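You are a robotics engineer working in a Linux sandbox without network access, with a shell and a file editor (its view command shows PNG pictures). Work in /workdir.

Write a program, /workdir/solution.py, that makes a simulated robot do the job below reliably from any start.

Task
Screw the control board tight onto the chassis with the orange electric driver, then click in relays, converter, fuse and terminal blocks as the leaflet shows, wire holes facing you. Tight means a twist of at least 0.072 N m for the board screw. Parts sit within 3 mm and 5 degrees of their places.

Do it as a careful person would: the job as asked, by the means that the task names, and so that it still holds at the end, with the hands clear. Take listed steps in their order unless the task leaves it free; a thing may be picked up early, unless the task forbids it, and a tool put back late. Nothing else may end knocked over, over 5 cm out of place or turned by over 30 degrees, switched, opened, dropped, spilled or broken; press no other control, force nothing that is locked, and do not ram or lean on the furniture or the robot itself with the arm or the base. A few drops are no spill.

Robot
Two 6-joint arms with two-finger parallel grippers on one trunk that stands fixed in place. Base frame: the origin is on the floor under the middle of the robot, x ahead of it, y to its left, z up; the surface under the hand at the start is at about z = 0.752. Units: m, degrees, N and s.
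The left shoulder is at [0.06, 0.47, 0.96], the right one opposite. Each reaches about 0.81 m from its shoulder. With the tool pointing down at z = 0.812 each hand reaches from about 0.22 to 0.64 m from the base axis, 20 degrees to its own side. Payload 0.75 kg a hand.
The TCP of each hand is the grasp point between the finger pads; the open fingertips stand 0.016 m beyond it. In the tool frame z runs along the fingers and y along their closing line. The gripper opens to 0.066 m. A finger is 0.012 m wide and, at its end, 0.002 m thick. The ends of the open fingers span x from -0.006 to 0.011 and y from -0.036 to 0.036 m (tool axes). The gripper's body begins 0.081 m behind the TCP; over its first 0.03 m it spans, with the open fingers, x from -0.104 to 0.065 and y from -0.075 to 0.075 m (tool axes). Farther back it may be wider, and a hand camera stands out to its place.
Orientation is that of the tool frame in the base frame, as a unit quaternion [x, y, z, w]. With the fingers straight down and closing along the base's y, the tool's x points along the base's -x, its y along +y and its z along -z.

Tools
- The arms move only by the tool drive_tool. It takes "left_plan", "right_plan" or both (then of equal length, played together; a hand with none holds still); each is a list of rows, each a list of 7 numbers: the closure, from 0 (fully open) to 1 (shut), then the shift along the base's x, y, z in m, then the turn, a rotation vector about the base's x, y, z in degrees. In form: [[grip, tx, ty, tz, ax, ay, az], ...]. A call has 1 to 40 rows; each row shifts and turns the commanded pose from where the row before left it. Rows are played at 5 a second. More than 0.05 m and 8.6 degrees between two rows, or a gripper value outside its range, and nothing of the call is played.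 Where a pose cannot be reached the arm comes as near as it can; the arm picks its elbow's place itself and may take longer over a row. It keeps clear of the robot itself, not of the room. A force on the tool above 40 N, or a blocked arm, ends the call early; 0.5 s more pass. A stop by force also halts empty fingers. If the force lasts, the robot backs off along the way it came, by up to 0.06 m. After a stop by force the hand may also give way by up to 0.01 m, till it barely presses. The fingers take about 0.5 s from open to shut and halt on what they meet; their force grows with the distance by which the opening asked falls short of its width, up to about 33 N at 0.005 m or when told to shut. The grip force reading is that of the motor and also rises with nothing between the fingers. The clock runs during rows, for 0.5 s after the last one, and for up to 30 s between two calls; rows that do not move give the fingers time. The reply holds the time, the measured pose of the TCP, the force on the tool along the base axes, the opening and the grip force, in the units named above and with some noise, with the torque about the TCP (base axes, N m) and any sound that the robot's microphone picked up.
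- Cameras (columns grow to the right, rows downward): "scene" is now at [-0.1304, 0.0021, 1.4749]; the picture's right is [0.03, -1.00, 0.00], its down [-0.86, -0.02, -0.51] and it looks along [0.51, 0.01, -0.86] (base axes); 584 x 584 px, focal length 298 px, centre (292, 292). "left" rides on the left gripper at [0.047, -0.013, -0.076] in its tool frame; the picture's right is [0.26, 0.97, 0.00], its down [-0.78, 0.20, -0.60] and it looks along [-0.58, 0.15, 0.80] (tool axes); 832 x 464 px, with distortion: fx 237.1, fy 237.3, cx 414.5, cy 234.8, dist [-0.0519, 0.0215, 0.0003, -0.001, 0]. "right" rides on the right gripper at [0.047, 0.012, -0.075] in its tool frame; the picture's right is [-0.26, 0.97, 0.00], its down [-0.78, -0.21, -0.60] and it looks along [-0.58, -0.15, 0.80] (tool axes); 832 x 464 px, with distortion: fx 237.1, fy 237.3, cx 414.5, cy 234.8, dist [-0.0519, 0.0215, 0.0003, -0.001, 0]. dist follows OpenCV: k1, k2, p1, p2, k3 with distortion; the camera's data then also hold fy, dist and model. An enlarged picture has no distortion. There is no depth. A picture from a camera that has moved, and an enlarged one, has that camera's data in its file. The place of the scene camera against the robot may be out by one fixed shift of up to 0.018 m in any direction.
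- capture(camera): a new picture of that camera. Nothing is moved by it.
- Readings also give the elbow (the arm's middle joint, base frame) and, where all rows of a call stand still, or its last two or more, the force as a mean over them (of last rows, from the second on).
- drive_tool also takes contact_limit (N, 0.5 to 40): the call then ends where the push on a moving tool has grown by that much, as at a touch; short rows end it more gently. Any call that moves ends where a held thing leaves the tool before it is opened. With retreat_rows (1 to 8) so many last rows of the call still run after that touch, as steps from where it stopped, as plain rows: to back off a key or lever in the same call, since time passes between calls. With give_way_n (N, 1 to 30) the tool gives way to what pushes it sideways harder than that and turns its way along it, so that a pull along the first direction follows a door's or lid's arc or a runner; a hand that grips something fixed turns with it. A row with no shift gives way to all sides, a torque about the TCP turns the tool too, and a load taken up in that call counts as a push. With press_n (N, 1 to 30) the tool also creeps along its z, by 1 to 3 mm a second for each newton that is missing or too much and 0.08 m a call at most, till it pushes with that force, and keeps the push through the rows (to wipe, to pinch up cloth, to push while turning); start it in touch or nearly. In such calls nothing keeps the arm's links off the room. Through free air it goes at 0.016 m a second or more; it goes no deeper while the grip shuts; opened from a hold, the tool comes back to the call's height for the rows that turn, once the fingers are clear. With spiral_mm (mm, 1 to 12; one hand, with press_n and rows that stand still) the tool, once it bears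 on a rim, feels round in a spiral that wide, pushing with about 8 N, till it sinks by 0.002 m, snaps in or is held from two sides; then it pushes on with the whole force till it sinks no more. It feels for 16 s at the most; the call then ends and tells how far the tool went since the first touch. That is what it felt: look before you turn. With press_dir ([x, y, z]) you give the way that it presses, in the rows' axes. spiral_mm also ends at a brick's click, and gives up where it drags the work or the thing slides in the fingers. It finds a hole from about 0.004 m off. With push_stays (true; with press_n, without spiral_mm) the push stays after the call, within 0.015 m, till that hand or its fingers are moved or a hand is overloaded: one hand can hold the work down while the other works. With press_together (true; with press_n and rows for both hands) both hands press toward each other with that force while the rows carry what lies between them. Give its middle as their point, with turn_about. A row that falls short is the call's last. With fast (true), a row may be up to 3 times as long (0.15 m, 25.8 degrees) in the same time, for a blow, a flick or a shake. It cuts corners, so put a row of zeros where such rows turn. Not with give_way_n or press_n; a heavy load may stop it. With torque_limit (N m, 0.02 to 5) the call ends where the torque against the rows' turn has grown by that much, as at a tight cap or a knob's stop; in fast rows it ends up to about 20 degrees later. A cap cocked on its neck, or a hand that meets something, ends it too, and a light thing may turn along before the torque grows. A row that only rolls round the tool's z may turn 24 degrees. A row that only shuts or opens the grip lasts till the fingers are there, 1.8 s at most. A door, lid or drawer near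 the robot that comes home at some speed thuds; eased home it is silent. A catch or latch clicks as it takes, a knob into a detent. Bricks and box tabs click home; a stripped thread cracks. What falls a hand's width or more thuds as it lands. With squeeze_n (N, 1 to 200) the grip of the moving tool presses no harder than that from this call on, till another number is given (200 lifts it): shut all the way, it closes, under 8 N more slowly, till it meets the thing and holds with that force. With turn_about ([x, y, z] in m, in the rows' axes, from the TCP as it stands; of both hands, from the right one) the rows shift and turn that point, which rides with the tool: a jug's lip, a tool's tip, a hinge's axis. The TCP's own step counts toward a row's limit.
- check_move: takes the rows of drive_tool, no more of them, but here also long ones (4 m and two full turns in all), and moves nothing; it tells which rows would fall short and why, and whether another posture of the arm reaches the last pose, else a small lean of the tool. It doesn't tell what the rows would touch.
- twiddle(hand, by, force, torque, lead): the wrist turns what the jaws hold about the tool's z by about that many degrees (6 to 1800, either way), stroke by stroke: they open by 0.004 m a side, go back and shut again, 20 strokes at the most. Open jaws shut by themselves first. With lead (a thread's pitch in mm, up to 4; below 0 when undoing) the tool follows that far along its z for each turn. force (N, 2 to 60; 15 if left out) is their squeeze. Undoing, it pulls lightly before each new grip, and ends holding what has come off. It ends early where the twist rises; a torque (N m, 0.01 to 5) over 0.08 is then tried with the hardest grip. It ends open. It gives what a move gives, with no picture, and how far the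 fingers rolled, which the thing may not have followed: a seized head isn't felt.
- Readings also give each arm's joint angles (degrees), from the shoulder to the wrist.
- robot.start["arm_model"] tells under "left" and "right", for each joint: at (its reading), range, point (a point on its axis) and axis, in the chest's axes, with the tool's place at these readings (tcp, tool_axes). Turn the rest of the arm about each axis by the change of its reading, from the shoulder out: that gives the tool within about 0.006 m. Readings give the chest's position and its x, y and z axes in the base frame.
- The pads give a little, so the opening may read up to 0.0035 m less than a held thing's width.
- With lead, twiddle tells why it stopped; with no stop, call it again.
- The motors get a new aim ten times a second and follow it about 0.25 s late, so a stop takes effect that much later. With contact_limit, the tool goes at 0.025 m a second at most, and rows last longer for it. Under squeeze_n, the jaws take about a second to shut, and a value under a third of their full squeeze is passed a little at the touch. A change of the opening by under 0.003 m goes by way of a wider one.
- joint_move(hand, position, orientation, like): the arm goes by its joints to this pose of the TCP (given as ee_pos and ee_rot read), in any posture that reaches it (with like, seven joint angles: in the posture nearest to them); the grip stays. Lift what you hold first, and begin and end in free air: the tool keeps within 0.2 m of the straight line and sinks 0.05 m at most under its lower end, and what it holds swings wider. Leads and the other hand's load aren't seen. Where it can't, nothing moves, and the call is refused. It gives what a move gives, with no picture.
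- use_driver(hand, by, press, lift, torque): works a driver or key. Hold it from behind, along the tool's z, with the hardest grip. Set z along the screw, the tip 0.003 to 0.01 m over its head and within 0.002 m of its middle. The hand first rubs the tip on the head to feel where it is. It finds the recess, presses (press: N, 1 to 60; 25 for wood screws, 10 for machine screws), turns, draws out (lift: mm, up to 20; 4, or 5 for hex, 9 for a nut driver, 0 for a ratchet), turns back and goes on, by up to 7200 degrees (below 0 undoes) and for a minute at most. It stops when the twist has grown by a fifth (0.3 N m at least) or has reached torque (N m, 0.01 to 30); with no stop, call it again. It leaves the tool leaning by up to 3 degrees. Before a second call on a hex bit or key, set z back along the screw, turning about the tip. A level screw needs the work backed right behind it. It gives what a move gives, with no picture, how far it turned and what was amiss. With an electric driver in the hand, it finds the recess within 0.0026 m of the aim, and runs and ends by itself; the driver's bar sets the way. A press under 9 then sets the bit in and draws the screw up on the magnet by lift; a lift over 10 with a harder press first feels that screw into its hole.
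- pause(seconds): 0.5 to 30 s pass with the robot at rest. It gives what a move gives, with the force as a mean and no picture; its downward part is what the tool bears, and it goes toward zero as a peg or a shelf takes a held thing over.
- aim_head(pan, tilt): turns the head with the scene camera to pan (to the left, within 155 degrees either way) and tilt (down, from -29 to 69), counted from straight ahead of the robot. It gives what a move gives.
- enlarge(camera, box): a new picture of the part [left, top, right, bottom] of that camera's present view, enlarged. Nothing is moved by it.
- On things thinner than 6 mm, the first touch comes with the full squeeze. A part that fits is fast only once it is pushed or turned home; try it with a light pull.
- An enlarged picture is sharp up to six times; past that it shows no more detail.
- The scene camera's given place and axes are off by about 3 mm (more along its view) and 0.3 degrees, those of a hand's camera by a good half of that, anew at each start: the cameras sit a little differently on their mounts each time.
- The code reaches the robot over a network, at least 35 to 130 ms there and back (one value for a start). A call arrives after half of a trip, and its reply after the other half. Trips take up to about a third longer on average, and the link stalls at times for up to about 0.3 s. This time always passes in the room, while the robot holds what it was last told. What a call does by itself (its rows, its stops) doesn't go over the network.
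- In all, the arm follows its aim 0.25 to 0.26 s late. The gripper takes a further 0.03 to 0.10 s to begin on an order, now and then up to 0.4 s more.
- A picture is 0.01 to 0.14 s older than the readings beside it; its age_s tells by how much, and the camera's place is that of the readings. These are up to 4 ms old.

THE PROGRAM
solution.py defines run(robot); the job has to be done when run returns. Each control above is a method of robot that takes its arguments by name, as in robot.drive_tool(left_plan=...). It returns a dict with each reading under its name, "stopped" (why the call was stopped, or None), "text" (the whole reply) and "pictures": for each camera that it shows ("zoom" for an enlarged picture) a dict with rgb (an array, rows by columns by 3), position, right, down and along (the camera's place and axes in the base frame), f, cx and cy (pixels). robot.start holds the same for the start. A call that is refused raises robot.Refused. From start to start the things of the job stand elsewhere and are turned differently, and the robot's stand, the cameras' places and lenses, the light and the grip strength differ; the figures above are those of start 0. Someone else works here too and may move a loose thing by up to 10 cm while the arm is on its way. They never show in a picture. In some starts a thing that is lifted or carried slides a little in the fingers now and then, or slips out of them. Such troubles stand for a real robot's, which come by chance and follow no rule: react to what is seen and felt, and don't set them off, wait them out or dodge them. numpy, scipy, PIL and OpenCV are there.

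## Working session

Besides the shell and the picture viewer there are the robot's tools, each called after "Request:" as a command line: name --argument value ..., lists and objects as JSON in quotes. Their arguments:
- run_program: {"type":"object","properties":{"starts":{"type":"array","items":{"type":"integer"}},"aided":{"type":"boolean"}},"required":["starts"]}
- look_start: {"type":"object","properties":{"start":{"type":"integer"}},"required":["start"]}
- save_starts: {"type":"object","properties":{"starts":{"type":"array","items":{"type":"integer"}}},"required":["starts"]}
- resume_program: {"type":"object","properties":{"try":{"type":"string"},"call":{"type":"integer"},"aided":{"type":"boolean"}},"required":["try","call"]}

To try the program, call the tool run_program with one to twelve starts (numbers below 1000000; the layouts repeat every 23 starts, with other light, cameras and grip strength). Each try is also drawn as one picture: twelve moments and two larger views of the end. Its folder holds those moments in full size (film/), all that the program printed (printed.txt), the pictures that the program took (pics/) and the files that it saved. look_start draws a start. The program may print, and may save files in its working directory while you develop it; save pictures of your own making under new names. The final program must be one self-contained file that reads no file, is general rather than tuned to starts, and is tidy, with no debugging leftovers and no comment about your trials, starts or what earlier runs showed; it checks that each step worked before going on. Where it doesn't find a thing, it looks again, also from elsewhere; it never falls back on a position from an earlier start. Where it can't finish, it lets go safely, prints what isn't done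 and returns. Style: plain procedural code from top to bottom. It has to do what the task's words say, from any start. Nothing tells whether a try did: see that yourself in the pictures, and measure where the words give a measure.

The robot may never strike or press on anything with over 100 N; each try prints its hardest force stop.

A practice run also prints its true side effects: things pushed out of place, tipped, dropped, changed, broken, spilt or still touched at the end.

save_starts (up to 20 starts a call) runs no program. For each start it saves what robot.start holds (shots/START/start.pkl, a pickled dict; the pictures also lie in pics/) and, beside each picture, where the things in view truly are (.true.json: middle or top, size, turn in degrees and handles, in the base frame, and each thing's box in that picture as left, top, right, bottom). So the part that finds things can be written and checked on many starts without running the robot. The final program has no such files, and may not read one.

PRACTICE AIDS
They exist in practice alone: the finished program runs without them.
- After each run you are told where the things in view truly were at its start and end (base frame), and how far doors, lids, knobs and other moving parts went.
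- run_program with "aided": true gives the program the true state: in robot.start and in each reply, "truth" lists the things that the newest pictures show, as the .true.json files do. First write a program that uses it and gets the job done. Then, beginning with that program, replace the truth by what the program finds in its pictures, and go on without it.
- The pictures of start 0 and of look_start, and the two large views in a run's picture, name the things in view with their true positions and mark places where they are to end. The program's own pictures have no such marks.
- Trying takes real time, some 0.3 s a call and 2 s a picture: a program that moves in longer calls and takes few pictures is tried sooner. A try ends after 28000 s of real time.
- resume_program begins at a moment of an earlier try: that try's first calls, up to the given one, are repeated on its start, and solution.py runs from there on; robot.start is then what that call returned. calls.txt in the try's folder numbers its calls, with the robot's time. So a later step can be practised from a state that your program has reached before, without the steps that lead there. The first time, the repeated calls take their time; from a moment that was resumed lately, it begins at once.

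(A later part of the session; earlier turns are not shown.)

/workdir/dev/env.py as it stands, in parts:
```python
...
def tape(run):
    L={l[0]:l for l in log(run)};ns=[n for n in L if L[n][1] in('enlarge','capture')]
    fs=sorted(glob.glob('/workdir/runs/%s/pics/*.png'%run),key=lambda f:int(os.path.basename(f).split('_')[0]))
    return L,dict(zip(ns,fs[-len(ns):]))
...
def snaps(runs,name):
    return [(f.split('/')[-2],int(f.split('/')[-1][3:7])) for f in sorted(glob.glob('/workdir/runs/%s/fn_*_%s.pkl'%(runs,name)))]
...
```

```bash
cd /workdir && cat src/j_steps.py
```

```text
# ------------------------------------------------------------------ the steps of the job

def near_pictures(job, point, reach):
    """Pictures of the place round a point, from the head and from each hand that is near it."""
    room = around(point, reach)
    near = [arm for arm in job["arms"] if norm(hand_frame(arm)[:3, 3] - point) < 0.3]
    return pinned(job, [scene_picture(job, room)] + [hand_picture(job, arm, room, 900) for arm in near], point)


def hole_is_empty(job, hole):
    """Whether any camera shows a screw hole dark, with its white ring all round it."""
    frame = on_board(job, *hole, 0)
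    circles = carry(frame, [circle_edges(0 * Z, radius, "white", 36)[:, AT] for radius in mm(4, 1.6)])
    for picture in near_pictures(job, frame[:3, 3], 0.022):
        pixels = project(picture, circles)
        ring, middle = tone(sample(picture["rgb"], pixels))[..., 0]
        note("ring", np.ptp(ring), ring.min() - middle.max(), np.all(sample(picture["free"], pixels) > 250))  # DEV
        sketch(job, picture, MODELS["screw"], shifted(frame, -Z * 0.011))  # DEV
        if np.ptp(ring) < 0.35 and ring.min() > middle.max() + 0.35:
            return True
    return False


def see_seated(job, thing, seat, sigma, leeway):
    """Look at a thing that the hand has just left, if need be once more with the arms out of the way; tells whether it
    lies within the leeway of its seat."""
    model, blockers, seen = thing["model"], blockers_for(job, [thing]), False
    point = carry(seat, model["middle"])
    for arms in ([], job["arms"]):
        for arm in sorted(arms, key=lambda arm: -norm(hand_frame(arm)[:3, 3] - point)):
            park(job, arm)
        pictures = near_pictures(job, point, model["radius"] + 0.008)
        if thing["kind"] in PARTS:
            pictures = close_views(pictures, model, point)
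        found = search(pictures, model, seat, sigma, blockers, point, 2)
        note("seated", thing["kind"], found["hits"], found["share"], twist_between(seat, found["frame"], point) / spread(1, 1))  # DEV
        for picture in pictures: sketch(job, picture, model, found["frame"], blockers)  # DEV
        if found["share"] > 0.33:
            thing["frame"], seen = found["frame"], True
            if norm(twist_between(seat, found["frame"], point) / leeway) < 1:
                return True
    if not seen:
        lose(job, thing, point)
        raise Trouble("the " + thing["kind"] + " isn't where the hand left it")
    return False


def on_board(job, x, y, z):
    """A frame on the board as it sits, or will sit, on the chassis."""
    board = things_of(job, "board")[0]
    frame = board["frame"] if board["seat"] else things_of(job, "chassis")[0]["frame"] @ pose(mm(0, 0, 19.8))
    return frame @ pose(mm(x, y, z))


def all_round(frame, step):
    return [frame @ upright(0 * Z, yaw) for yaw in range(0, 360, step)]


def seats_at(job, kind, place):
    """The frames that a screw or part may have at a place on the board when the hand lets go of it. A part faces the
    robot; one without wire holes may also face away, once that has failed several times."""
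    if kind == "screw":
        return all_round(on_board(job, *place, -7), 30)
    return all_round(on_board(job, *place, SOCKET_FLOOR), 180 if kind in PRINTS and job["failures"] > 2 else 360)


def board_solids(job):
    return placed(MODELS["board"]["solids"], on_board(job, 0, 0, 0))


def put_aside(job, thing):
    """Move a small thing to a place from which it can go to the board later."""
    kind, ways = thing["kind"], ways_to_take(job, thing)
    places = SCREW_HOLES[2:] if kind == "screw" else [(x, y) for other, x, y in SOCKETS if other == kind]
    if ways and take(job, ways[0]):
        note("plan", kind, middle_of(thing), "early cost", ways[0]["cost"], "pitch", 180 - lean_of(ways[0]["grip"]), "skew", skew_of(kind, ways[0]["grip"]))  # DEV
        plan = plan_with_stop(job, room_for(job, thing, board_solids(job)), [way_in_hand(ways[0]["arm"])],
                              [seat for place in places for seat in seats_at(job, kind, place)])
        if plan is None:
            raise Trouble("there is no room for the " + kind)
        put_down(job, plan["arm"], [plan["stop"]])


def least_cost(job, thing, extra=(), without=()):
    """How hard a thing is to take with these solids added to the bench and these things gone from it."""
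    ways = ways_to_take(dict(job, things=standing(job, without)), thing, extra)
    return ways[0]["cost"] if ways else OUT_OF_REACH


def small_things(job):
    """The loose screws and parts, in the order in which they are needed."""
    return [thing for kind in ("screw", *PARTS) for thing in loose_things(job, kind)]


def in_the_way(job, thing):
    """The small things of which each alone keeps the hands from this one."""
    near = [other for other in small_things(job) if 0 < norm(middle_of(other) - middle_of(thing)) < 0.14]
    hemmed_in = least_cost(job, thing) >= OUT_OF_REACH
    return [other for other in near if hemmed_in and least_cost(job, thing, without=[other]) < OUT_OF_REACH]


def fetch_out(job):
    """Put aside those screws and parts that the board would cut off from the hands, and what is in their way."""
    parts = [box for kind, x, y in SOCKETS for box in placed(MODELS[kind]["solids"], seats_at(job, kind, (x, y))[0])]
    for kind in HANDLED:
        look_about(job, kind, len(things_of(job, kind)))
        for thing in loose_things(job, kind):
            if thing["model"]["small"] and least_cost(job, thing) > 6:
                inspect(job, thing)
    for _ in range(8):
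        small, to_move = small_things(job), []
        for i, thing in enumerate(small):
            earlier = [other for other in small[:i] if other["kind"].split()[-1] != thing["kind"].split()[-1]]
            later = least_cost(job, thing, board_solids(job) + ([] if thing["kind"] == "screw" else parts), earlier)
            now = least_cost(job, thing) if later > 4 else later
            if now < later - 1:
                to_move.append(thing)
            elif later >= OUT_OF_REACH:
                to_move += in_the_way(job, thing)
        if not to_move:
            return
        put_aside(job, to_move[0])


def seat_board(job):
    seat = on_board(job, 0, 0, 0)
    arm = fetch(job, "board", [seat])
    seat, watcher = bring_over(job, arm, [seat], 0.008)
    for leeway in (1, 1.2, 1.6, 2, 2.6):
        settle(job, arm, hand_for(arm, seat, 0.012), MM)
        push(job, arm, hand_for(arm, seat), 2, 2)
        if norm(twist_between(seat, measure_load(job, arm, watcher)) / spread(2, 1.2)) < leeway:
            break
        glide(job, arm, hand_for(arm, seat, 0.016), learn=False)
        measure_load(job, arm, watcher)
    else:
        raise Trouble("the board doesn't go over its pins")
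    board = let_go(job, arm)
    if not see_seated(job, board, seat, spread(1.5, 1), spread(1.6, 1)):
        raise Trouble("the board doesn't lie flat on its posts")
    board["seat"] = "chassis"


def check_screw(job, screw):
    hole = screw["seat"]
    if hole_is_empty(job, hole):
        lose(job, screw, on_board(job, *hole, 0)[:3, 3])
        raise Trouble("the screw doesn't stand in its hole")


def set_screw(job, hole):
    """Stand a screw in a hole of the board."""
    seats = seats_at(job, "screw", hole)
    arm = fetch(job, "screw", seats)
    for _ in range(3):
        seat, watcher = bring_over(job, arm, seats, 0.007)
        if not arm["load seen"] and job["failures"] < 3:
            raise Trouble("the screw doesn't point down from the fingers")
        feel_in(job, arm, watcher, shifted(seat, Z * 0.007), 0.6 * MM)
        push(job, arm, hand_for(arm, seat, -1.5 * MM), 0.5)
        if (load_frame(arm) - seat)[2, 3] > MM:
            push(job, arm, hand_for(arm, seat, -1.5 * MM), 0.5, stir=1.5 * MM)
        if (load_frame(arm) - seat)[2, 3] < MM and not hole_is_empty(job, hole):
            break
        glide(job, arm, shifted(hand_frame(arm), Z * 0.025), learn=False)
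        measure_load(job, arm, watcher)
    else:
        raise Trouble("the screw doesn't go down its hole")
    screw = let_go(job, arm)
    screw["seat"], screw["frame"] = hole, on_board(job, *hole, -11)
    check_screw(job, screw)


def driver_seats(job, hole):
    return all_round(on_board(job, *hole, 3), 10)


def take_driver(job, tasks):
    """Take the driver by the grip that suits most of the tasks, each of which is a list of seats; high up, if the
    other hand will need room on it."""
    for _ in range(4):
        if not loose_things(job, "driver"):
            hunt(job, "driver")
        driver = things_of(job, "driver")[0]
        room = room_for(job, driver)

        def onward(way):
            efforts = np.array([best_seat(room, way["arm"], way["grip"], way["width"], seats)[0] for seats in tasks])
            height, leeway = (0.195, 0.01) if driver["shaken"] else (0.195 if efforts.max() > 6 else 0.165, 0.03)
            return np.minimum(efforts, 8).sum() + abs(carry(way["grip"], PAD)[2] - height) / leeway

        plan = cheapest(ways_to_take(job, driver), onward)
        if plan is None:
            break
        note("driver plan", plan["arm"]["name"], plan["cost"], carry(plan["grip"], PAD), 180 - lean_of(plan["grip"]), [round(best_seat(room, plan["arm"], plan["grip"], plan["width"], seats)[0], 1) for seats in tasks])  # DEV
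        if take(job, plan):
            return plan["arm"]
    raise Trouble("no hand can get at the driver")


def plan_meeting(job, giver, ways):
    """Where the driver is best held out for one of the other hand's ways to grip it, and that grip."""
    taker, driver = other_arm(job, giver), giver["load"]
    room, best = room_for(job, driver), None
    ways = sorted(ways, key=lambda way: way["cost"])
    places = [place for x in (0.28, 0.36, 0.44) for place in all_round(pose((x, 0, MAT + 0.07)), 15)]
    for spare in mm(5, 0, -3):
        for place in [] if best else places:
            giving = effort(room, giver, hand_for(giver, place), 0.066)
            if giving < (best["cost"] if best else OUT_OF_REACH):
                solids = arm_solids(dict(giver, opening=0.066), joints_for(giver, hand_for(giver, place)))
                beside = room_for(job, driver, [(centre, half + spare) for centre, half in solids])
                way = cheapest(ways, lambda way: giving + effort(beside, taker, place @ way["grip"], 0.066),
                               best["cost"] if best else OUT_OF_REACH)
                best = dict(way, place=place) if way else best
    if best is None:
        raise Trouble("the hands can't meet at the driver")
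    note("meeting", best["cost"], best["place"][:3, 3], yaw_of(best["place"]), carry(best["grip"], PAD), best["grip"][:3, 2])  # DEV
    return best["place"], best["grip"]


def hold_out(job, giver, ways):
    """Hold the driver out to the other hand, which comes close in one of these ways to grip it, and looks at it.
    Returns that grip and the picture."""
    taker, driver = other_arm(job, giver), giver["load"]
    place, grip = plan_meeting(job, giver, ways)
    park(job, taker)
    travel(job, giver, joints_for(giver, hand_for(giver, place)))
    measure_load(job, giver)
    settle(job, giver, hand_for(giver, place), 2 * MM)
    travel(job, taker, joints_for(taker, backed_off("driver", place @ grip), joints_for(taker, place @ grip)))
    sight(job, taker)
    picture = hand_picture(job, taker, around(carry(place, Z * 0.15), 0.09))
    found = search([picture], driver["model"], load_frame(giver), spread(2, 0.7), centre=carry(place @ grip, PAD))
    note("offered", found["hits"], found["share"], twist_between(load_frame(giver), found["frame"], carry(place @ grip, PAD)) / spread(1, 1))  # DEV
    sketch(job, picture, driver["model"], found["frame"])  # DEV
    driver["frame"] = found["frame"] if found["share"] > 0.45 else load_frame(giver)
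    return grip, picture


def hand_over(job, giver, seats):
    """Pass the driver to the other hand, in a grip that reaches one of the seats."""
    taker, driver = other_arm(job, giver), giver["load"]
    room = room_for(job, driver)
    grip, _ = hold_out(job, giver, [{"cost": best_seat(room, taker, grip, width, seats)[0], "grip": grip}
                                    for grip, width in grips_for("driver", np.eye(4))])
    settle(job, taker, driver["frame"] @ grip, 1.5 * MM)
    close_on(job, taker, driver, grip, giver["width"])
    let_go(job, giver)
    park(job, giver)
    measure_load(job, taker)
    return taker


def set_bar(job, arm):
    """See to it that the red end of the driver's bar sticks out, as it must for driving screws in. If the green end
    does, the other hand pinches it in, aslant, with its second finger on the handle just above the red end."""
    other, driver = other_arm(job, arm), arm["load"]
    aslant = pose(mm(3.5, 0, 109), turn(Y, 19))
    ways = [{"cost": abs(pitch - 85) / 15, "grip": aslant @ grip_frame(0 * Z, spin, pitch)}
            for spin in (90, 270) for pitch in (65, 75, 85, 95)]
    for _ in range(4):
        grip, picture = hold_out(job, arm, ways)
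        points = carry(driver["frame"], [mm(x, 0, 102) for x in (-26, 26, -18, 18)])
        colours = np.log(sample(picture["rgb"], project(picture, points)) + 10)
        redness = colours[:, 0] - colours[:, 1]
        note("bar", redness)  # DEV
        if redness[1::2].sum() > redness[::2].sum():
            arm["hold"] = arm["hold"] @ upright(0 * Z, 180)
        elif redness[0] < 0.5:
            settle(job, other, driver["frame"] @ grip, 1.5 * MM)
            play(job, other, [other["aim"]] * 8, np.minimum(np.arange(1, 9) * 0.06, 0.31))
            set_opening(job, other, 0.066)
            glide(job, other, backed_off("driver", hand_frame(other)), learn=False)
        if redness[:2].max() >= 0.5:
            driver["shaken"] = False
            park(job, other)
            return
    raise Trouble("the driver's bar isn't set to drive screws in")


def driver_hand(job, tasks):
    """The arm that holds the driver so that it reaches the first of the tasks."""
    arm = next((arm for arm in job["arms"] if arm["load"]), None)
    if arm is None:
        arm = take_driver(job, tasks)
        if arm["load"]["shaken"]:
            set_bar(job, arm)
    room = room_for(job, arm["load"])
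    if best_seat(room, arm, inverse(arm["hold"]), arm["width"], tasks[0])[0] > 9:
        arm = hand_over(job, arm, tasks[0])
    return arm


def drive(job, arm, seat):
    """Press the driver on the screw, which makes it run, and harder for the last turns, till the screw is down on the
    board and twists back clearly more than the joints' friction could feign. Returns that twist, or 0."""
    board = seat[2, 3] - 0.003
    push(job, arm, hand_for(arm, seat, 2.5 * MM), 3, 0)
    heights, twists = [load_frame(arm)[2, 3] - board], [0.0]
    for count in range(28):
        reply = push(job, arm, hand_for(arm, seat, heights[-1] - 3.3 * MM), 7 if heights[-1] > 3 * MM else 10.5, 0)
        twist = twists[-1] - np.clip(np.median(twists), 0, 0.07)
        if twist > 0.18 and heights[-1] < 3.5 * MM:
            return twist
        if twist < -0.25 or heights[-1] < -2 * MM or count > 5 and heights[-7] - heights[-1] < 0.5 * MM:
            break
        heights.append(load_frame(arm)[2, 3] - board)
        twists.append(reply[arm["name"] + "_ft_torque"][2])
        note("drive", heights[-1] * 1000, reply[arm["name"] + "_ft_torque"])  # DEV
    return 0.0


def draw_out(job, arm):
    """Lift the bit out of the screw's head, and wait for it if it sticks there."""
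    goal = shifted(hand_frame(arm), Z * 0.016)
    glide(job, arm, goal, learn=False)
    for _ in range(5):
        if (goal - hand_frame(arm))[2, 3] > 0.009:
            play(job, arm, [arm["aim"]] * 2)
            note("sticks", (goal - hand_frame(arm))[2, 3] * 1000, arm["force"])  # DEV


def tighten(job, hole):
    if not any(screw["seat"] == hole for screw in things_of(job, "screw")):
        set_screw(job, hole)
    screws = [screw for screw in things_of(job, "screw") if screw["seat"] and not screw["tight"]]
    screws.sort(key=lambda screw: screw["seat"] != hole)
    tasks = [driver_seats(job, screw["seat"]) for screw in screws]
    arm = driver_hand(job, tasks)
    seat, watcher = bring_over(job, arm, tasks[0], 0.007)
    for _ in range(5):
        measure_tip(job, arm, watcher)
        settle(job, arm, hand_for(arm, seat, 0.009), MM)
        twist = drive(job, arm, seat)
        draw_out(job, arm)
        if twist:
            print("The screw at", hole, "is tight: it twists back with", round(twist, 2), "N m.")
            screws[0]["tight"], screws[0]["frame"] = True, on_board(job, *hole, -16)
            return
        measure_load(job, arm, watcher)
        glide(job, arm, hand_for(arm, seat, 0.013))
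        check_screw(job, screws[0])
    arm["load"]["shaken"] = True
    raise Trouble("the screw doesn't get tight")


def driver_is_home(job):
    return any(norm(twist_between(driver["home"], driver["frame"]) / spread(15, 24)) < 1
               for driver in loose_things(job, "driver"))


def return_driver(job):
    """Stand the driver in its holder as it stood, or turned as little as the arm allows."""
    if driver_is_home(job):
        return
    home = things_of(job, "driver")[0]["home"]
    seats = [upright(carry(home, Z * 0.05) - Z * 0.05, yaw_of(home) + yaw) for yaw in (0, 7, -7, 14, -14)]
    arm = driver_hand(job, [seats])
    easy = [seat for seat in seats if seat_for_load(room_for(job, arm["load"]), arm, [seat])[0] < 3]
    seat, _ = bring_over(job, arm, easy[:1] or seats, 0.064, watched=False)
    for _ in range(3):
        feel_in(job, arm, None, shifted(seat, Z * 0.061), 1.5 * MM)
        push(job, arm, hand_for(arm, seat, 0.05), 1.5)
        if (load_frame(arm) - seat)[2, 3] < 0.053:
            break
        glide(job, arm, hand_for(arm, seat, 0.074), learn=False)
        measure_load(job, arm)
    else:
        raise Trouble("the driver doesn't go down its holder")
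    # The tip mustn't be pressed on the holder's floor: that would run the motor.
    glide(job, arm, hand_for(arm, seat, 2 * MM), learn=False)
    see_seated(job, let_go(job, arm), seat, spread(3, (1.5, 1.5, 10)), spread(15, 24))
    if not driver_is_home(job):
        raise Trouble("the driver doesn't stand in its holder")


def press_home(job, arm, seat):
    """Push the part down its socket harder and harder till it clicks; tells whether it did."""
    for force, stir in ((11, 0), (14, 2.5), (19, 0), (24, 2.5)):
        push(job, arm, hand_for(arm, seat), force, 2, stir * MM)
        if has_clicked(job):
            break
    push(job, arm, hand_for(arm, seat), 2)
    return has_clicked(job)


def grip_higher(job, arm, depth):
    """Take a new grip on a part that stands in its socket, if the fingers would come down on the rim."""
    part, hand = arm["load"], hand_frame(arm)
    rise = depth + 4 * MM - carry(inverse(arm["hold"]), finger_outline(arm["opening"], [0]))[..., 2].min()
    if rise > 2 * MM:
        part["frame"], arm["load"] = load_frame(arm), None
        set_opening(job, arm, opening_for(arm["width"], False))
        settle(job, arm, shifted(hand, Z * rise), MM)
        close_on(job, arm, part, inverse(part["frame"]) @ shifted(hand, Z * rise), arm["width"])
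    return rise > 2 * MM


def click_in(job, kind, x, y):
    seats = seats_at(job, kind, (x, y))
    depth = (PARTS[kind][2] - SOCKET_FLOOR) * MM
    arm = fetch(job, kind, seats)
    seat, watcher = bring_over(job, arm, seats, depth)
    job["heard"] = ""
    for _ in range(3):
        stir_in(job, arm, watcher, shifted(seat, Z * depth))
        if press_home(job, arm, seat) or grip_higher(job, arm, depth) and press_home(job, arm, seat):
            break
        glide(job, arm, hand_for(arm, seat, depth + 0.008), learn=False)
        measure_load(job, arm, watcher)
    else:
        raise Trouble("the " + kind + " doesn't click in")
    part = let_go(job, arm, False)
    if not see_seated(job, part, seat, spread(1, 2), spread(2.4, 4.5)) or not has_clicked(job):
        raise Trouble("the " + kind + " doesn't sit home")
    part["seat"], part["frame"] = (x, y), seat
```

```bash
cd /workdir && cat src/i_hand.py
```

```text
# ------------------------------------------------------------------ taking and putting

def cuts_board(job, model, found):
    """Whether a fit has a part reach down through the board."""
    points = corners(*placed(model["solids"], found["frame"])) + Z * 3 * MM
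    return hidden(points[0] + Z, points, board_solids(job)[:1]).any()


def look_closely(job, arm, thing):
    """Find a thing anew from the hand's camera; returns the picture."""
    model, spot, blockers = thing["model"], middle_of(thing), blockers_for(job, [thing])
    room = around(spot, model["radius"] + 0.015)
    pictures = [hand_picture(job, arm, room), scene_picture(job, room)]
    start = search(pictures[:1], model, thing["frame"], spread((3, 3, 1), (0.5, 0.5, 3)), blockers, spot)
    best = judge(close_views(pictures, model, spot), model, start["frame"], blockers)
    note("close", thing["kind"], best["hits"], best["shown"], best["merit"], twist_between(thing["frame"], best["frame"], spot) / spread(1, 1))  # DEV
    if model["small"] and best["merit"] < 1.3:
        spots = [other for other in likely_spots(job, pictures[0], model, [thing]) if norm(other - spot) < 0.035]
        for other in [spot] + spots[:2]:
            found = match_near(job, pictures, model, other, blockers)
            note("  other", found["merit"], found["merit"] and twist_between(thing["frame"], found["frame"], spot) / spread(1, 1))  # DEV
            if found["merit"] > best["merit"] + 0.12:
                best, thing["marks"] = found, np.zeros(2)
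    for guess in (best["frame"], along_sight(pictures, model, thing["frame"])) if thing["kind"] in PARTS else ():
        if best["merit"] < 1.3 or best["share"] < 0.7:
            found = match_leaning(pictures, model, guess, blockers)
            note("  leaning", found["merit"], found["share"], twist_between(best["frame"], found["frame"], spot) / spread(1, 1))  # DEV
            if found["merit"] > best["merit"] + 0.25 and found["share"] > 0.7 and not cuts_board(job, model, found):
                thing["marks"] *= norm(twist_between(thing["frame"], found["frame"])[3:]) < 0.7
                best = found
    if thing["kind"] == "screw" and lean_of(best["frame"]) > 45:
        best = find_shank(pictures, best, blockers)
    for picture in pictures: sketch(job, picture, model, best["frame"], blockers)  # DEV
    if best["merit"] < 0.8 or best["hits"] < 0.12 * best["shown"]:
        forget(job, thing)
        raise Trouble("the " + thing["kind"] + " isn't where it was seen")
    thing["frame"] = best["frame"]
    for picture in pictures if thing["kind"] in PARTS else ():
        read_marks(job, picture, thing)
    return pictures[0]


def inspect(job, thing):
    """Go and look at a thing from close by; tells whether a hand could."""
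    middle, blockers = middle_of(thing), blockers_for(job, [thing])
    for arm in sorted(job["arms"], key=lambda arm: norm(arm["shoulder"] - middle)):
        q = viewpoint(job, arm, middle, 0.18, (62, 75, 50, 40),
                      suits=lambda q: sees(arm, q, around(middle + Z * 0.008, 0.002), blockers))
        if q is not None:
            travel(job, arm, q)
            sight(job, arm)
            look_closely(job, arm, thing)
            return True
    return False


def find_front(job, thing):
    """Look at those sides of a part that may have its wire holes or, if it lies, its print, till its front is known."""
    (centre, half), = solids_of([thing])
    middle, blockers = centre[:3, 3], blockers_for(job, [thing])
    axis = 2 if thing["kind"] in PRINTS else 0
    for arm in sorted(job["arms"], key=lambda arm: norm(arm["shoulder"] - middle)):
        for side in (centre[:3, axis], -centre[:3, axis]):
            def suits(q):
                eye = (hand_frame(arm, q) @ arm["mount"])[:3, 3]
                face = around(middle + side * half[axis], 0.006)
                return unit(eye - middle) @ side > 0.45 and sees(arm, q, face, blockers)

            q = viewpoint(job, arm, middle, 0.18, (40, 52, 30), sorted(range(-135, 136, 15), key=abs), suits)
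            if q is not None and thing["marks"][0] < 0.6:
                travel(job, arm, q)
                look_closely(job, arm, thing)
    if thing["marks"][0] < 0.3 and thing["kind"] not in PRINTS:
        put_aside(job, thing)
        raise Trouble("the wire holes of the " + thing["kind"] + " weren't to be seen where it lay")


def close_on(job, arm, thing, grip, width):
    """Shut the fingers on the thing and check that they hold it."""
    set_opening(job, arm, 0)
    hold = inverse(hand_frame(arm)) @ thing["frame"]
    note("opening", arm["opening"] * 1000, width * 1000, twist_between(inverse(grip), hold, PAD) / spread(1, 1))  # DEV
    least = 0.008 if skew_of(thing["kind"], grip) > 6 else width - 0.006
    if not least < arm["opening"] < width + 0.002:
        set_opening(job, arm, opening_for(max(width, arm["opening"])))
        glide(job, arm, backed_off(thing["kind"], hand_frame(arm)), learn=False)
        raise Trouble("the fingers didn't close on the " + thing["kind"] + " as they should")
    arm["hold"] = nudged(inverse(grip), twist_between(inverse(grip), hold, PAD) * [1, 0, 1, 0, 1, 0], PAD)
    arm["load"], arm["width"], arm["first hold"] = thing, min(width, arm["opening"] + 0.002), arm["hold"]


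def lift(job, arm, goal):
    """Raise the hand with what it has just gripped; if that jams, ease off and go on straight up from there."""
    for _ in range(3):
        glide(job, arm, goal, learn=False)
        if arm["in step"]:
            return
        get_in_step(job, arm)
        goal = shifted(hand_frame(arm), Z * (goal - hand_frame(arm))[2, 3])
    if (goal - hand_frame(arm))[2, 3] > 0.025:
        raise Trouble("the " + let_go(job, arm)["kind"] + " doesn't come free")


def take(job, plan):
    """Go to the thing, look at it, grip and lift it. Returns False, with an empty hand, if it lies otherwise than
    the plan has it."""
    thing, arm, grip, kind = plan["thing"], plan["arm"], plan["grip"], plan["thing"]["kind"]
    planned = thing["frame"] @ grip
    near = joints_for(arm, planned)
    travel(job, arm, joints_for(arm, backed_off(kind, planned), near), opening_for(plan["width"], plan["wide"]))
    make_room(job, arm, near)
    sight(job, arm)
    picture = look_closely(job, arm, thing)
    change = twist_between(planned, thing["frame"] @ grip)
    if norm(change[:3]) > 0.012 or norm(change[3:]) > np.radians(12):
        return False
    thing["tried"].append(planned)
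    glide(job, arm, backed_off(kind, thing["frame"] @ grip, 0.4))
    model, point, blockers = thing["model"], carry(thing["frame"] @ grip, PAD), blockers_for(job, [thing])
    pictures = [picture, hand_picture(job, arm, around(middle_of(thing), model["radius"] + 0.005))]
    found = fit(pictures, model, thing["frame"], spread(2, (1, 1, 2)), (10, 7, 5, 3), blockers, point)
    last = fit(pictures[1:], model, found["frame"], spread(0.3, 0.3), (4, 3), blockers, point)
    note("near", found["hits"], found["share"], last["share"], twist_between(thing["frame"], found["frame"], point) / spread(1, 1))  # DEV
    sketch(job, pictures[1], model, last["frame"], blockers)  # DEV
    if last["share"] < 0.2 and last["shown"] > 15:
        return False
    thing["frame"] = last["frame"]
    if thing["home"] is None:
        thing["home"] = thing["frame"]
    if point[2] - lowest_point(model, thing["frame"]) < 0.009:
        settle(job, arm, shifted(thing["frame"] @ grip, Z * 0.004), 1.3 * MM)
        push(job, arm, thing["frame"] @ grip, 0.3)
    else:
        settle(job, arm, thing["frame"] @ grip, 1.3 * MM)
    close_on(job, arm, thing, grip, plan["width"])
    lift(job, arm, shifted(thing["frame"] @ grip, Z * (0.08 if kind == "driver" else 0.035)))
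    if skew_of(kind, grip) >= 6:
        measure_load(job, arm)
    return True


def make_room(job, arm, q):
    """Send the other arm away if it is close to this posture."""
    other = other_arm(job, arm)
    if not other["load"] and clearance(arm, q, present_shape(arm), packed(arm_solids(other))) < 0.02:
        park(job, other)


def load_frame(arm):
    return hand_frame(arm) @ arm["hold"]


def hand_for(arm, frame, above=0.0):
    """The hand's frame that has its load at this frame, or so much above it."""
    return shifted(frame, Z * above) @ inverse(arm["hold"])


def load_views(job, arm, cameras, point, reach):
    """Pictures of this part of the load from the head and from these arms' cameras, all in the hand's frame."""
    point = carry(load_frame(arm), point)
    room = around(point, reach)
    pictures = [scene_picture(job, room)]
    pictures += [hand_picture(job, each, room, 700 if each is arm else 1100) for each in cameras if each]
    to_hand = inverse(hand_frame(arm))
    views = [dict(picture, frame=to_hand @ picture["frame"]) for picture in pinned(job, pictures, point)]
    return views, placed(blockers_for(job, [arm["load"]]), to_hand)


def measure_load(job, arm, watcher=None):
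    """See how the load truly sits in the hand; returns its frame."""
    thing, model, hold = arm["load"], arm["load"]["model"], arm["hold"]
    views, blockers = load_views(job, arm, (watcher, arm), model["middle"], model["radius"] + 0.008)
    if thing["kind"] in PARTS:
        views = close_views(views, model, carry(hold, model["middle"]))
    swing = min(0.02 / model["radius"], 1) ** 0.5
    usual = spread((1.2, 0.8, 1.2), np.array([2, 3, 2]) * swing)
    found = search(views, model, hold, usual, blockers, PAD, 5 if thing["kind"] == "screw" else 2)
    if found["share"] < 0.7:
        guesses = [(hold, spread((4, 0.8, 4), (1, 14 * swing, 1)))]
        guesses += [(arm["first hold"], usual)] if thing["kind"] == "screw" else []
        guesses += [(hold @ upright(0 * Z, yaw), spread(2, 4))
                    for yaw in (-50, -32, -15, 15, 32, 50) if thing["kind"] in PARTS]
        least = 1.35 * found["score"] + 3
        for start, sigma in guesses:
            other = search(views, model, start, sigma, blockers, PAD, 2 if len(guesses) > 2 else 6)
            if other["score"] > least and gap(PAD[None], packed(placed(model["solids"], other["frame"]))) < 5 * MM:
                found, least = other, other["score"]
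    note("load", found["hits"], found["share"], twist_between(arm["hold"], found["frame"], PAD) / spread(1, 1), "tip", (found["frame"] - arm["hold"])[:3, 3] * 1000)  # DEV
    for view in views: sketch(job, view, model, found["frame"], blockers)  # DEV
    arm["load seen"] = found["hits"] > 10 and found["share"] > 0.38
    if arm["load seen"]:
        arm["hold"] = found["frame"]
    return load_frame(arm)


def measure_tip(job, arm, watcher):
    """Make sure of where the driver's tip is, from close by."""
    model, hold = arm["load"]["model"], arm["hold"]
    views, blockers = load_views(job, arm, [watcher], Z * 0.015, 0.03)
    found = fit(views, model, hold, spread(1, 0.2), (12, 8, 6, 4, 3), blockers)
    note("tip", found["hits"], found["share"], (found["frame"] - arm["hold"])[:3, 3] * 1000)  # DEV
    for view in views: sketch(job, view, model, found["frame"], blockers)  # DEV
    if found["share"] > 0.5:
        arm["hold"] = found["frame"]


def watch(job, arm, hand, point):
    """Bring the other hand's camera to bear on the point at which this one will work; returns that arm or None."""
    other, kind = other_arm(job, arm), arm["load"]["kind"]
    postures = [joints_for(arm, frame, arm["q"]) for frame in (hand, backed_off(kind, hand))]
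    busy = [box for q in postures if q is not None for box in arm_solids(arm, q)]
    blockers = blockers_for(job, [arm["load"]]) + placed(gripper_solids(arm), hand)
    shape, points = hand_shape(other, 0.066), around(point + Z * 0.008, 0.006)

    def suits(q):
        return clearance(other, q, shape, packed(busy)) > 0.025 and sees(other, q, points, blockers)

    eye = (hand_frame(other) @ other["mount"])[:3, 3]
    if norm(eye - point) > 0.27 or unit(eye - point)[2] > 0.7 or other["opening"] < 0.06 or not suits(other["q"]):
        q = viewpoint(job, other, point, 0.2, (30, 40, 22, 52), suits=suits)
        if q is None:
            park(job, other)
            return None
        travel(job, other, q)
        sight(job, other)
    return other


def seat_for_load(room, arm, seats):
    """The effort of the easiest of these frames for the load as it sits in the hand, and that frame."""
    for spare in mm(4, 9):
        cost, seat = best_seat(room, arm, inverse(arm["hold"]), arm["width"], [shifted(s, Z * spare) for s in seats])
        if cost < OUT_OF_REACH:
            break
    return cost, shifted(seat, -Z * spare)


def choose_seat(job, arm, seats):
    """The easiest of the seats for the load as it sits in the hand, or else one that it only just gets to."""
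    room, grip = room_for(job, arm["load"]), inverse(arm["hold"])
    cost, seat = seat_for_load(room, arm, seats)
    if cost < OUT_OF_REACH:
        return seat
    postures = [(joints_for(arm, seat @ grip), seat) for seat in seats]
    postures = [(q, seat) for q, seat in postures if q is not None
                and clearance(arm, q, hand_shape(arm, arm["opening"]), room["obstacles"]) > -3 * MM]
    if not postures:
        raise Trouble("the " + arm["load"]["kind"] + " doesn't sit well in the hand")
    return min(postures, key=lambda entry: strain(entry[0]))[1]


def bring_over(job, arm, seats, depth=0.0, watched=True):
    """Carry the load to just over the easiest of the seats, which lie so deep under their mouth, and measure it there;
    anew if it has moved in the hand. Returns that seat and the arm that looks on."""
    thing = arm["load"]
    for _ in range(3):
        seat = choose_seat(job, arm, seats)
        q = joints_for(arm, hand_for(arm, seat, depth + 0.022), joints_for(arm, hand_for(arm, seat)))
        if q is None:
            raise Trouble("the " + arm["name"] + " hand doesn't reach")
        travel(job, arm, q)
        watcher = watch(job, arm, hand_for(arm, seat), seat[:3, 3] + Z * depth) if watched else None
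        if not thing["model"]["small"]:
            sight(job, arm)
            measure_load(job, arm, watcher)
        glide(job, arm, hand_for(arm, seat, depth + (0.019 if thing["kind"] == "screw" else 0.008)))
        sight(job, arm)
        before = load_frame(arm)
        if norm(twist_between(before, measure_load(job, arm, watcher)) / spread(3, 5)) < 1:
            break
    return seat, watcher


def feel_in(job, arm, watcher, mouth, slack):
    """Dab the load at a hole, each time where that most likely is, till it sinks in."""
    steps = np.arange(-3, 3.01, 0.2) * MM
    offsets = np.array([(x, y, 0) for x in steps for y in steps])
    apart = norm(offsets[:, None] - offsets)
    chance, drift = (1 + (norm(offsets) / MM) ** 2) ** -2.0, np.zeros(3)
    for dab in range(18):
        offset = offsets[(np.exp(-apart ** 2 / (slack ** 2 + 0.5 * MM ** 2)) @ chance).argmax()]
        target = shifted(mouth, offset - drift)
        if dab % 3 == 2:
            glide(job, arm, hand_for(arm, target, 0.019 - 0.004 * (dab % 2)))
            measure_load(job, arm, watcher)
        settle(job, arm, hand_for(arm, target, 0.003), 1.5 * MM)
        push(job, arm, hand_for(arm, target, -1.5 * MM), 1.2)
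        tip = (load_frame(arm) - mouth)[:3, 3]
        note("dab", dab, (target - mouth)[:2, 3] * 1000, tip * 1000)  # DEV
        if tip[2] < -1.0 * MM:
            push(job, arm, hand_for(arm, shifted(mouth, tip * [0.5, 0.5, 0]), -4 * MM), 1.5)
            note("deeper", (load_frame(arm) - mouth)[:3, 3] * 1000)  # DEV
            if (load_frame(arm) - mouth)[2, 3] < -2.3 * MM:
                return
        chance *= 1 - 0.8 * np.exp(-(norm((offsets - tip)[:, :2]) / slack) ** 2)
        drift = np.clip(drift + (tip - offset) * [0.45, 0.45, 0], -2 * MM, 2 * MM)
    raise Trouble("the " + arm["load"]["kind"] + " doesn't go in")


def stir_in(job, arm, watcher, mouth):
    """Bear down on a socket with the part and stir, till it sinks in."""
    for x, y in ((0, 0), (0, 0), (1.5, 0), (-1.5, 0), (0, 1.5), (0, -1.5)):
        target = shifted(mouth, mm(x, y, 0))
        settle(job, arm, hand_for(arm, target, 0.004), 1.5 * MM)
        push(job, arm, hand_for(arm, target, -2.5 * MM), 6, 2, 3.5 * MM)
        note("stir", x, y, (load_frame(arm) - mouth)[:3, 3] * 1000)  # DEV
        if (load_frame(arm) - mouth)[2, 3] < -1.8 * MM or has_clicked(job):
            return
        glide(job, arm, hand_for(arm, mouth, 0.008), learn=False)
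        measure_load(job, arm, watcher)
    raise Trouble("the " + arm["load"]["kind"] + " doesn't go in")


def has_clicked(job):
    """Whether a part has been heard to snap in, and not to pop out again."""
    return job["heard"].rfind("snap") > job["heard"].rfind("pop")


def let_go(job, arm, wide=True):
    """Open the fingers and draw the hand back; returns what it held."""
    thing, hand = arm["load"], hand_frame(arm)
    thing["frame"], arm["load"] = load_frame(arm), None
    set_opening(job, arm, opening_for(arm["width"], wide))
    ways_out = [backed_off(thing["kind"], hand), shifted(hand, -0.05 * hand[:3, 2]),
                backed_off(thing["kind"], hand, 0.5)]
    reachable = [frame for frame in ways_out if line_joints(arm, arm["q"], frame)]
    glide(job, arm, (reachable + ways_out)[0], 0.07, learn=False)
    return thing


def put_down(job, arm, frames):
    seat, _ = bring_over(job, arm, frames, watched=False)
    make_room(job, arm, arm["q"])
    push(job, arm, hand_for(arm, seat, -MM), 0.8, 2)
    if (load_frame(arm) - seat)[2, 3] > (6 + 2 * job["failures"]) * MM:
        job["bare"][norm(bench_grid(4 * MM, seat[2, 3]) - seat[:3, 3]) < 0.03] = 0
        raise Trouble("the " + arm["load"]["kind"] + " doesn't come down to the bench there")
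    let_go(job, arm)["tried"] = []


def way_in_hand(arm):
    return {"cost": 0, "thing": arm["load"], "arm": arm, "grip": inverse(arm["hold"]), "width": arm["width"],
            "stop": None}


def over_board(job, point):
    return np.all(np.abs(carry(inverse(on_board(job, 0, 0, 0)), point)[:2]) < mm(75, 110))


def fetch(job, kind, seats):
    """Get a loose thing of this kind, first of all one that lies on the board, into a hand that can bring it to one of
    the seats; returns that arm."""
    for tries in range(7):
        if not sure_things(job, kind):
            hunt(job, kind)
        things = loose_things(job, kind)
        things = [thing for thing in things if over_board(job, middle_of(thing))] or things
        for thing in things if kind in PARTS else ():
            if thing["marks"][0] < 0.6 and (kind not in PRINTS or 45 < lean_of(thing["frame"]) < 135):
                find_front(job, thing)
        plan = plan_fetch(job, [ways_to_take(job, thing) for thing in things], seats)
        if plan is None and not tries:
            inspect(job, things[0])
        elif plan is None:
            neighbours = in_the_way(job, things[0])
            if not neighbours:
                for thing in things:
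                    forget(job, thing)
                raise Trouble("no hand can get at the " + kind)
            put_aside(job, neighbours[0])
        elif take(job, plan):
            if skew_of(kind, plan["grip"]) >= 6:
                plan = plan_fetch(job, [[way_in_hand(plan["arm"])]], seats)
            if plan is None:
                break
            if plan["stop"] is None:
                return plan["arm"]
            put_down(job, plan["arm"], [plan["stop"]])
    raise Trouble("the " + kind + " doesn't come into a hand the right way")
```

```bash
cd /workdir && cat > /tmp/s1.py <<'EOF'
exec(open('/workdir/dev/env.py').read())
ims=[]
for run in ('054_start304','054_start305','054_start307'):
    ns=[n for _,n in snaps(run,'survey')];print(run,ns)
    L=tape(run)[0]
    for n in ns[1:]:
        T=[t for m in range(n,n+22) if m in L for t in (L[m][3].get('truth') or []) if t['name']=='board screw']
        print('  ',n,sorted({(tuple(t['centre']),t['tilt']) for t in T}))
EOF
python3 /tmp/s1.py | cut -c1-230
```

```text
054_start304 [6, 68, 158, 232, 318, 333, 456, 502, 568, 600, 614, 691, 706, 734, 748, 762, 835, 846, 918, 933, 1006, 1021]
   68 [((0.366, -0.457, 0.75), 0), ((0.396, -0.454, 0.75), 0), ((0.494, -0.373, 0.754), 0), ((0.6, -0.133, 0.75), 0)]
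   158 [((0.324, 0.001, 0.769), 3), ((0.325, 0.002, 0.775), 3), ((0.366, -0.457, 0.75), 0), ((0.441, -0.268, 0.785), 2), ((0.444, -0.268, 0.754), 3), ((0.444, -0.267, 0.754), 0), ((0.494, -0.373, 0.754), 0), ((0.6, -0.133, 0.75), 
   232 [((0.366, -0.457, 0.75), 0), ((0.513, -0.147, 0.762), 0), ((0.543, 0.1, 0.77), 0), ((0.6, -0.133, 0.75), 0)]
   318 [((0.417, 0.1, 0.77), 0), ((0.513, -0.147, 0.762), 0), ((0.543, 0.1, 0.77), 0), ((0.578, -0.113, 0.755), 81)]
   333 [((0.417, 0.1, 0.77), 0), ((0.513, -0.147, 0.762), 0), ((0.543, 0.1, 0.77), 0), ((0.578, -0.113, 0.755), 81)]
   456 [((0.329, 0.077, 0.75), 0), ((0.417, 0.1, 0.77), 0), ((0.543, 0.1, 0.77), 0), ((0.578, -0.113, 0.755), 81)]
   502 [((0.417, 0.1, 0.77), 0), ((0.543, -0.1, 0.77), 0), ((0.543, 0.1, 0.77), 0), ((0.578, -0.113, 0.755), 81)]
   568 [((0.417, 0.1, 0.77), 0), ((0.543, -0.1, 0.77), 0), ((0.543, 0.1, 0.77), 0), ((0.578, -0.113, 0.755), 81)]
   600 [((0.417, 0.1, 0.77), 0), ((0.543, -0.1, 0.77), 0), ((0.543, 0.1, 0.77), 0), ((0.578, -0.113, 0.755), 81)]
   614 [((0.417, 0.1, 0.77), 0), ((0.543, -0.1, 0.77), 0), ((0.543, 0.1, 0.77), 0), ((0.578, -0.113, 0.755), 81)]
   691 [((0.417, 0.1, 0.77), 0), ((0.543, -0.1, 0.77), 0), ((0.543, 0.1, 0.77), 0), ((0.578, -0.113, 0.755), 81)]
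   706 [((0.417, 0.1, 0.77), 0), ((0.543, -0.1, 0.77), 0), ((0.543, 0.1, 0.77), 0), ((0.578, -0.113, 0.755), 81)]
   734 [((0.417, 0.1, 0.77), 0), ((0.543, -0.1, 0.77), 0), ((0.543, 0.1, 0.77), 0), ((0.578, -0.113, 0.755), 81)]
   748 [((0.417, 0.1, 0.77), 0), ((0.543, -0.1, 0.77), 0), ((0.543, 0.1, 0.77), 0), ((0.578, -0.113, 0.755), 81)]
   762 [((0.417, 0.1, 0.77), 0), ((0.543, -0.1, 0.77), 0), ((0.543, 0.1, 0.77), 0), ((0.578, -0.113, 0.755), 81)]
   835 [((0.417, 0.1, 0.77), 0), ((0.543, -0.1, 0.77), 0), ((0.543, 0.1, 0.77), 0), ((0.578, -0.113, 0.755), 81)]
   846 [((0.417, 0.1, 0.77), 0), ((0.543, -0.1, 0.77), 0), ((0.543, 0.1, 0.77), 0), ((0.578, -0.113, 0.755), 81)]
   918 [((0.417, 0.1, 0.77), 0), ((0.543, -0.1, 0.77), 0), ((0.543, 0.1, 0.77), 0), ((0.578, -0.113, 0.755), 81)]
   933 [((0.417, 0.1, 0.77), 0), ((0.543, -0.1, 0.77), 0), ((0.543, 0.1, 0.77), 0), ((0.578, -0.113, 0.755), 81)]
   1006 [((0.417, 0.1, 0.77), 0), ((0.543, -0.1, 0.77), 0), ((0.543, 0.1, 0.77), 0), ((0.578, -0.113, 0.755), 81)]
   1021 [((0.417, 0.1, 0.77), 0), ((0.543, -0.1, 0.77), 0), ((0.543, 0.1, 0.77), 0), ((0.578, -0.113, 0.755), 81)]
054_start305 [6, 50, 107, 228, 300, 313, 379, 400, 412, 478, 491, 510, 526, 593, 606, 672, 685, 747, 760]
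   50 [((0.36, -0.195, 0.75), 0), ((0.364, -0.508, 0.75), 0), ((0.394, -0.13, 0.75), 0), ((0.405, -0.221, 0.75), 0)]
   107 [((0.36, -0.195, 0.75), 0), ((0.364, -0.508, 0.75), 0), ((0.405, -0.221, 0.75), 0), ((0.551, -0.01, 0.775), 81)]
   228 [((0.467, 0.05, 0.77), 0), ((0.552, -0.011, 0.775), 81), ((0.593, 0.05, 0.77), 0), ((0.594, -0.15, 0.77), 0)]
   300 [((0.467, 0.05, 0.77), 0), ((0.552, -0.011, 0.775), 81), ((0.593, 0.05, 0.77), 0), ((0.594, -0.15, 0.77), 0)]
   313 [((0.467, 0.05, 0.77), 0), ((0.552, -0.011, 0.775), 81), ((0.593, 0.05, 0.77), 0), ((0.594, -0.15, 0.77), 0)]
   379 [((0.467, 0.05, 0.77), 0), ((0.552, -0.011, 0.775), 81), ((0.593, 0.05, 0.77), 0), ((0.594, -0.15, 0.77), 0)]
   400 [((0.467, 0.05, 0.77), 0), ((0.552, -0.011, 0.775), 81), ((0.593, 0.05, 0.77), 0), ((0.594, -0.15, 0.77), 0)]
   412 [((0.467, 0.05, 0.77), 0), ((0.552, -0.011, 0.775), 81), ((0.593, 0.05, 0.77), 0), ((0.594, -0.15, 0.77), 0)]
   478 [((0.467, 0.05, 0.77), 0), ((0.552, -0.011, 0.775), 81), ((0.593, 0.05, 0.77), 0), ((0.594, -0.15, 0.77), 0)]
   491 [((0.467, 0.05, 0.77), 0), ((0.552, -0.011, 0.775), 81), ((0.593, 0.05, 0.77), 0), ((0.594, -0.15, 0.77), 0)]
   510 [((0.467, 0.05, 0.77), 0), ((0.552, -0.011, 0.775), 81), ((0.593, 0.05, 0.77), 0), ((0.594, -0.15, 0.77), 0)]
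   526 [((0.467, 0.05, 0.77), 0), ((0.552, -0.011, 0.775), 81), ((0.593, 0.05, 0.77), 0), ((0.594, -0.15, 0.77), 0)]
   593 [((0.467, 0.05, 0.77), 0), ((0.552, -0.011, 0.775), 81), ((0.593, 0.05, 0.77), 0), ((0.594, -0.15, 0.77), 0)]
   606 [((0.467, 0.05, 0.77), 0), ((0.552, -0.011, 0.775), 81), ((0.593, 0.05, 0.77), 0), ((0.594, -0.15, 0.77), 0)]
   672 [((0.467, 0.05, 0.77), 0), ((0.552, -0.011, 0.775), 81), ((0.593, 0.05, 0.77), 0), ((0.594, -0.15, 0.77), 0)]
   685 [((0.467, 0.05, 0.77), 0), ((0.552, -0.011, 0.775), 81), ((0.593, 0.05, 0.77), 0), ((0.594, -0.15, 0.77), 0)]
   747 [((0.467, 0.05, 0.77), 0), ((0.552, -0.011, 0.775), 81), ((0.593, 0.05, 0.77), 0), ((0.594, -0.15, 0.77), 0)]
   760 [((0.467, 0.05, 0.77), 0), ((0.552, -0.011, 0.775), 81), ((0.593, 0.05, 0.77), 0), ((0.594, -0.15, 0.77), 0)]
054_start307 [6, 50, 108, 167, 227, 269, 307, 323, 395, 412, 484, 497, 568, 585, 657, 674, 706, 722, 745, 757, 824, 837]
   50 [((0.263, -0.061, 0.75), 0), ((0.272, -0.03, 0.75), 0), ((0.352, 0.12, 0.75), 0), ((0.442, -0.427, 0.754), 0)]
   108 [((0.263, -0.061, 0.75), 0), ((0.352, 0.12, 0.75), 0), ((0.401, 0.002, 0.782), 0), ((0.442, -0.427, 0.754), 0)]
   167 [((0.35, 0.124, 0.75), 0), ((0.401, 0.002, 0.782), 0), ((0.442, -0.427, 0.754), 0), ((0.493, 0.05, 0.77), 0)]
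   227 [((0.367, 0.05, 0.77), 0), ((0.401, 0.002, 0.782), 0), ((0.438, -0.194, 0.762), 0), ((0.438, -0.194, 0.762), 2), ((0.439, -0.194, 0.762), 4), ((0.493, 0.05, 0.77), 0)]
   269 [((0.367, 0.05, 0.77), 0), ((0.401, 0.002, 0.782), 0), ((0.493, -0.15, 0.77), 0), ((0.493, 0.05, 0.77), 0)]
   307 [((0.367, 0.05, 0.77), 0), ((0.401, 0.002, 0.782), 0), ((0.493, -0.15, 0.77), 0), ((0.493, 0.05, 0.77), 0)]
   323 [((0.367, 0.05, 0.77), 0), ((0.401, 0.002, 0.782), 0), ((0.493, -0.15, 0.77), 0), ((0.493, 0.05, 0.77), 0)]
   395 [((0.367, 0.05, 0.77), 0), ((0.401, 0.002, 0.782), 0), ((0.493, -0.15, 0.77), 0), ((0.493, 0.05, 0.77), 0)]
   412 [((0.367, 0.05, 0.77), 0), ((0.401, 0.002, 0.782), 0), ((0.493, -0.15, 0.77), 0), ((0.493, 0.05, 0.77), 0)]
   484 [((0.367, 0.05, 0.77), 0), ((0.401, 0.002, 0.782), 0), ((0.493, -0.15, 0.77), 0), ((0.493, 0.05, 0.77), 0)]
   497 [((0.367, 0.05, 0.77), 0), ((0.401, 0.002, 0.782), 0), ((0.493, -0.15, 0.77), 0), ((0.493, 0.05, 0.77), 0)]
   568 [((0.367, 0.05, 0.77), 0), ((0.401, 0.002, 0.782), 0), ((0.493, -0.15, 0.77), 0), ((0.493, 0.05, 0.77), 0)]
   585 [((0.367, 0.05, 0.77), 0), ((0.401, 0.002, 0.782), 0), ((0.493, -0.15, 0.77), 0), ((0.493, 0.05, 0.77), 0)]
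   657 [((0.367, 0.05, 0.77), 0), ((0.401, 0.002, 0.782), 0), ((0.493, -0.15, 0.77), 0), ((0.493, 0.05, 0.77), 0)]
   674 [((0.367, 0.05, 0.77), 0), ((0.401, 0.002, 0.782), 0), ((0.493, -0.15, 0.77), 0), ((0.493, 0.05, 0.77), 0)]
   706 [((0.367, 0.05, 0.77), 0), ((0.401, 0.002, 0.782), 0), ((0.493, -0.15, 0.77), 0), ((0.493, 0.05, 0.77), 0)]
   722 [((0.367, 0.05, 0.77), 0), ((0.401, 0.002, 0.782), 0), ((0.493, -0.15, 0.77), 0), ((0.493, 0.05, 0.77), 0)]
   745 [((0.367, 0.05, 0.77), 0), ((0.401, 0.002, 0.782), 0), ((0.493, -0.15, 0.77), 0), ((0.493, 0.05, 0.77), 0)]
   757 [((0.367, 0.05, 0.77), 0), ((0.401, 0.002, 0.782), 0), ((0.493, -0.15, 0.77), 0), ((0.493, 0.05, 0.77), 0)]
   824 [((0.367, 0.05, 0.77), 0), ((0.401, 0.002, 0.782), 0), ((0.493, -0.15, 0.77), 0), ((0.493, 0.05, 0.77), 0)]
   837 [((0.367, 0.05, 0.77), 0), ((0.401, 0.002, 0.782), 0), ((0.493, -0.15, 0.77), 0), ((0.493, 0.05, 0.77), 0)]
```

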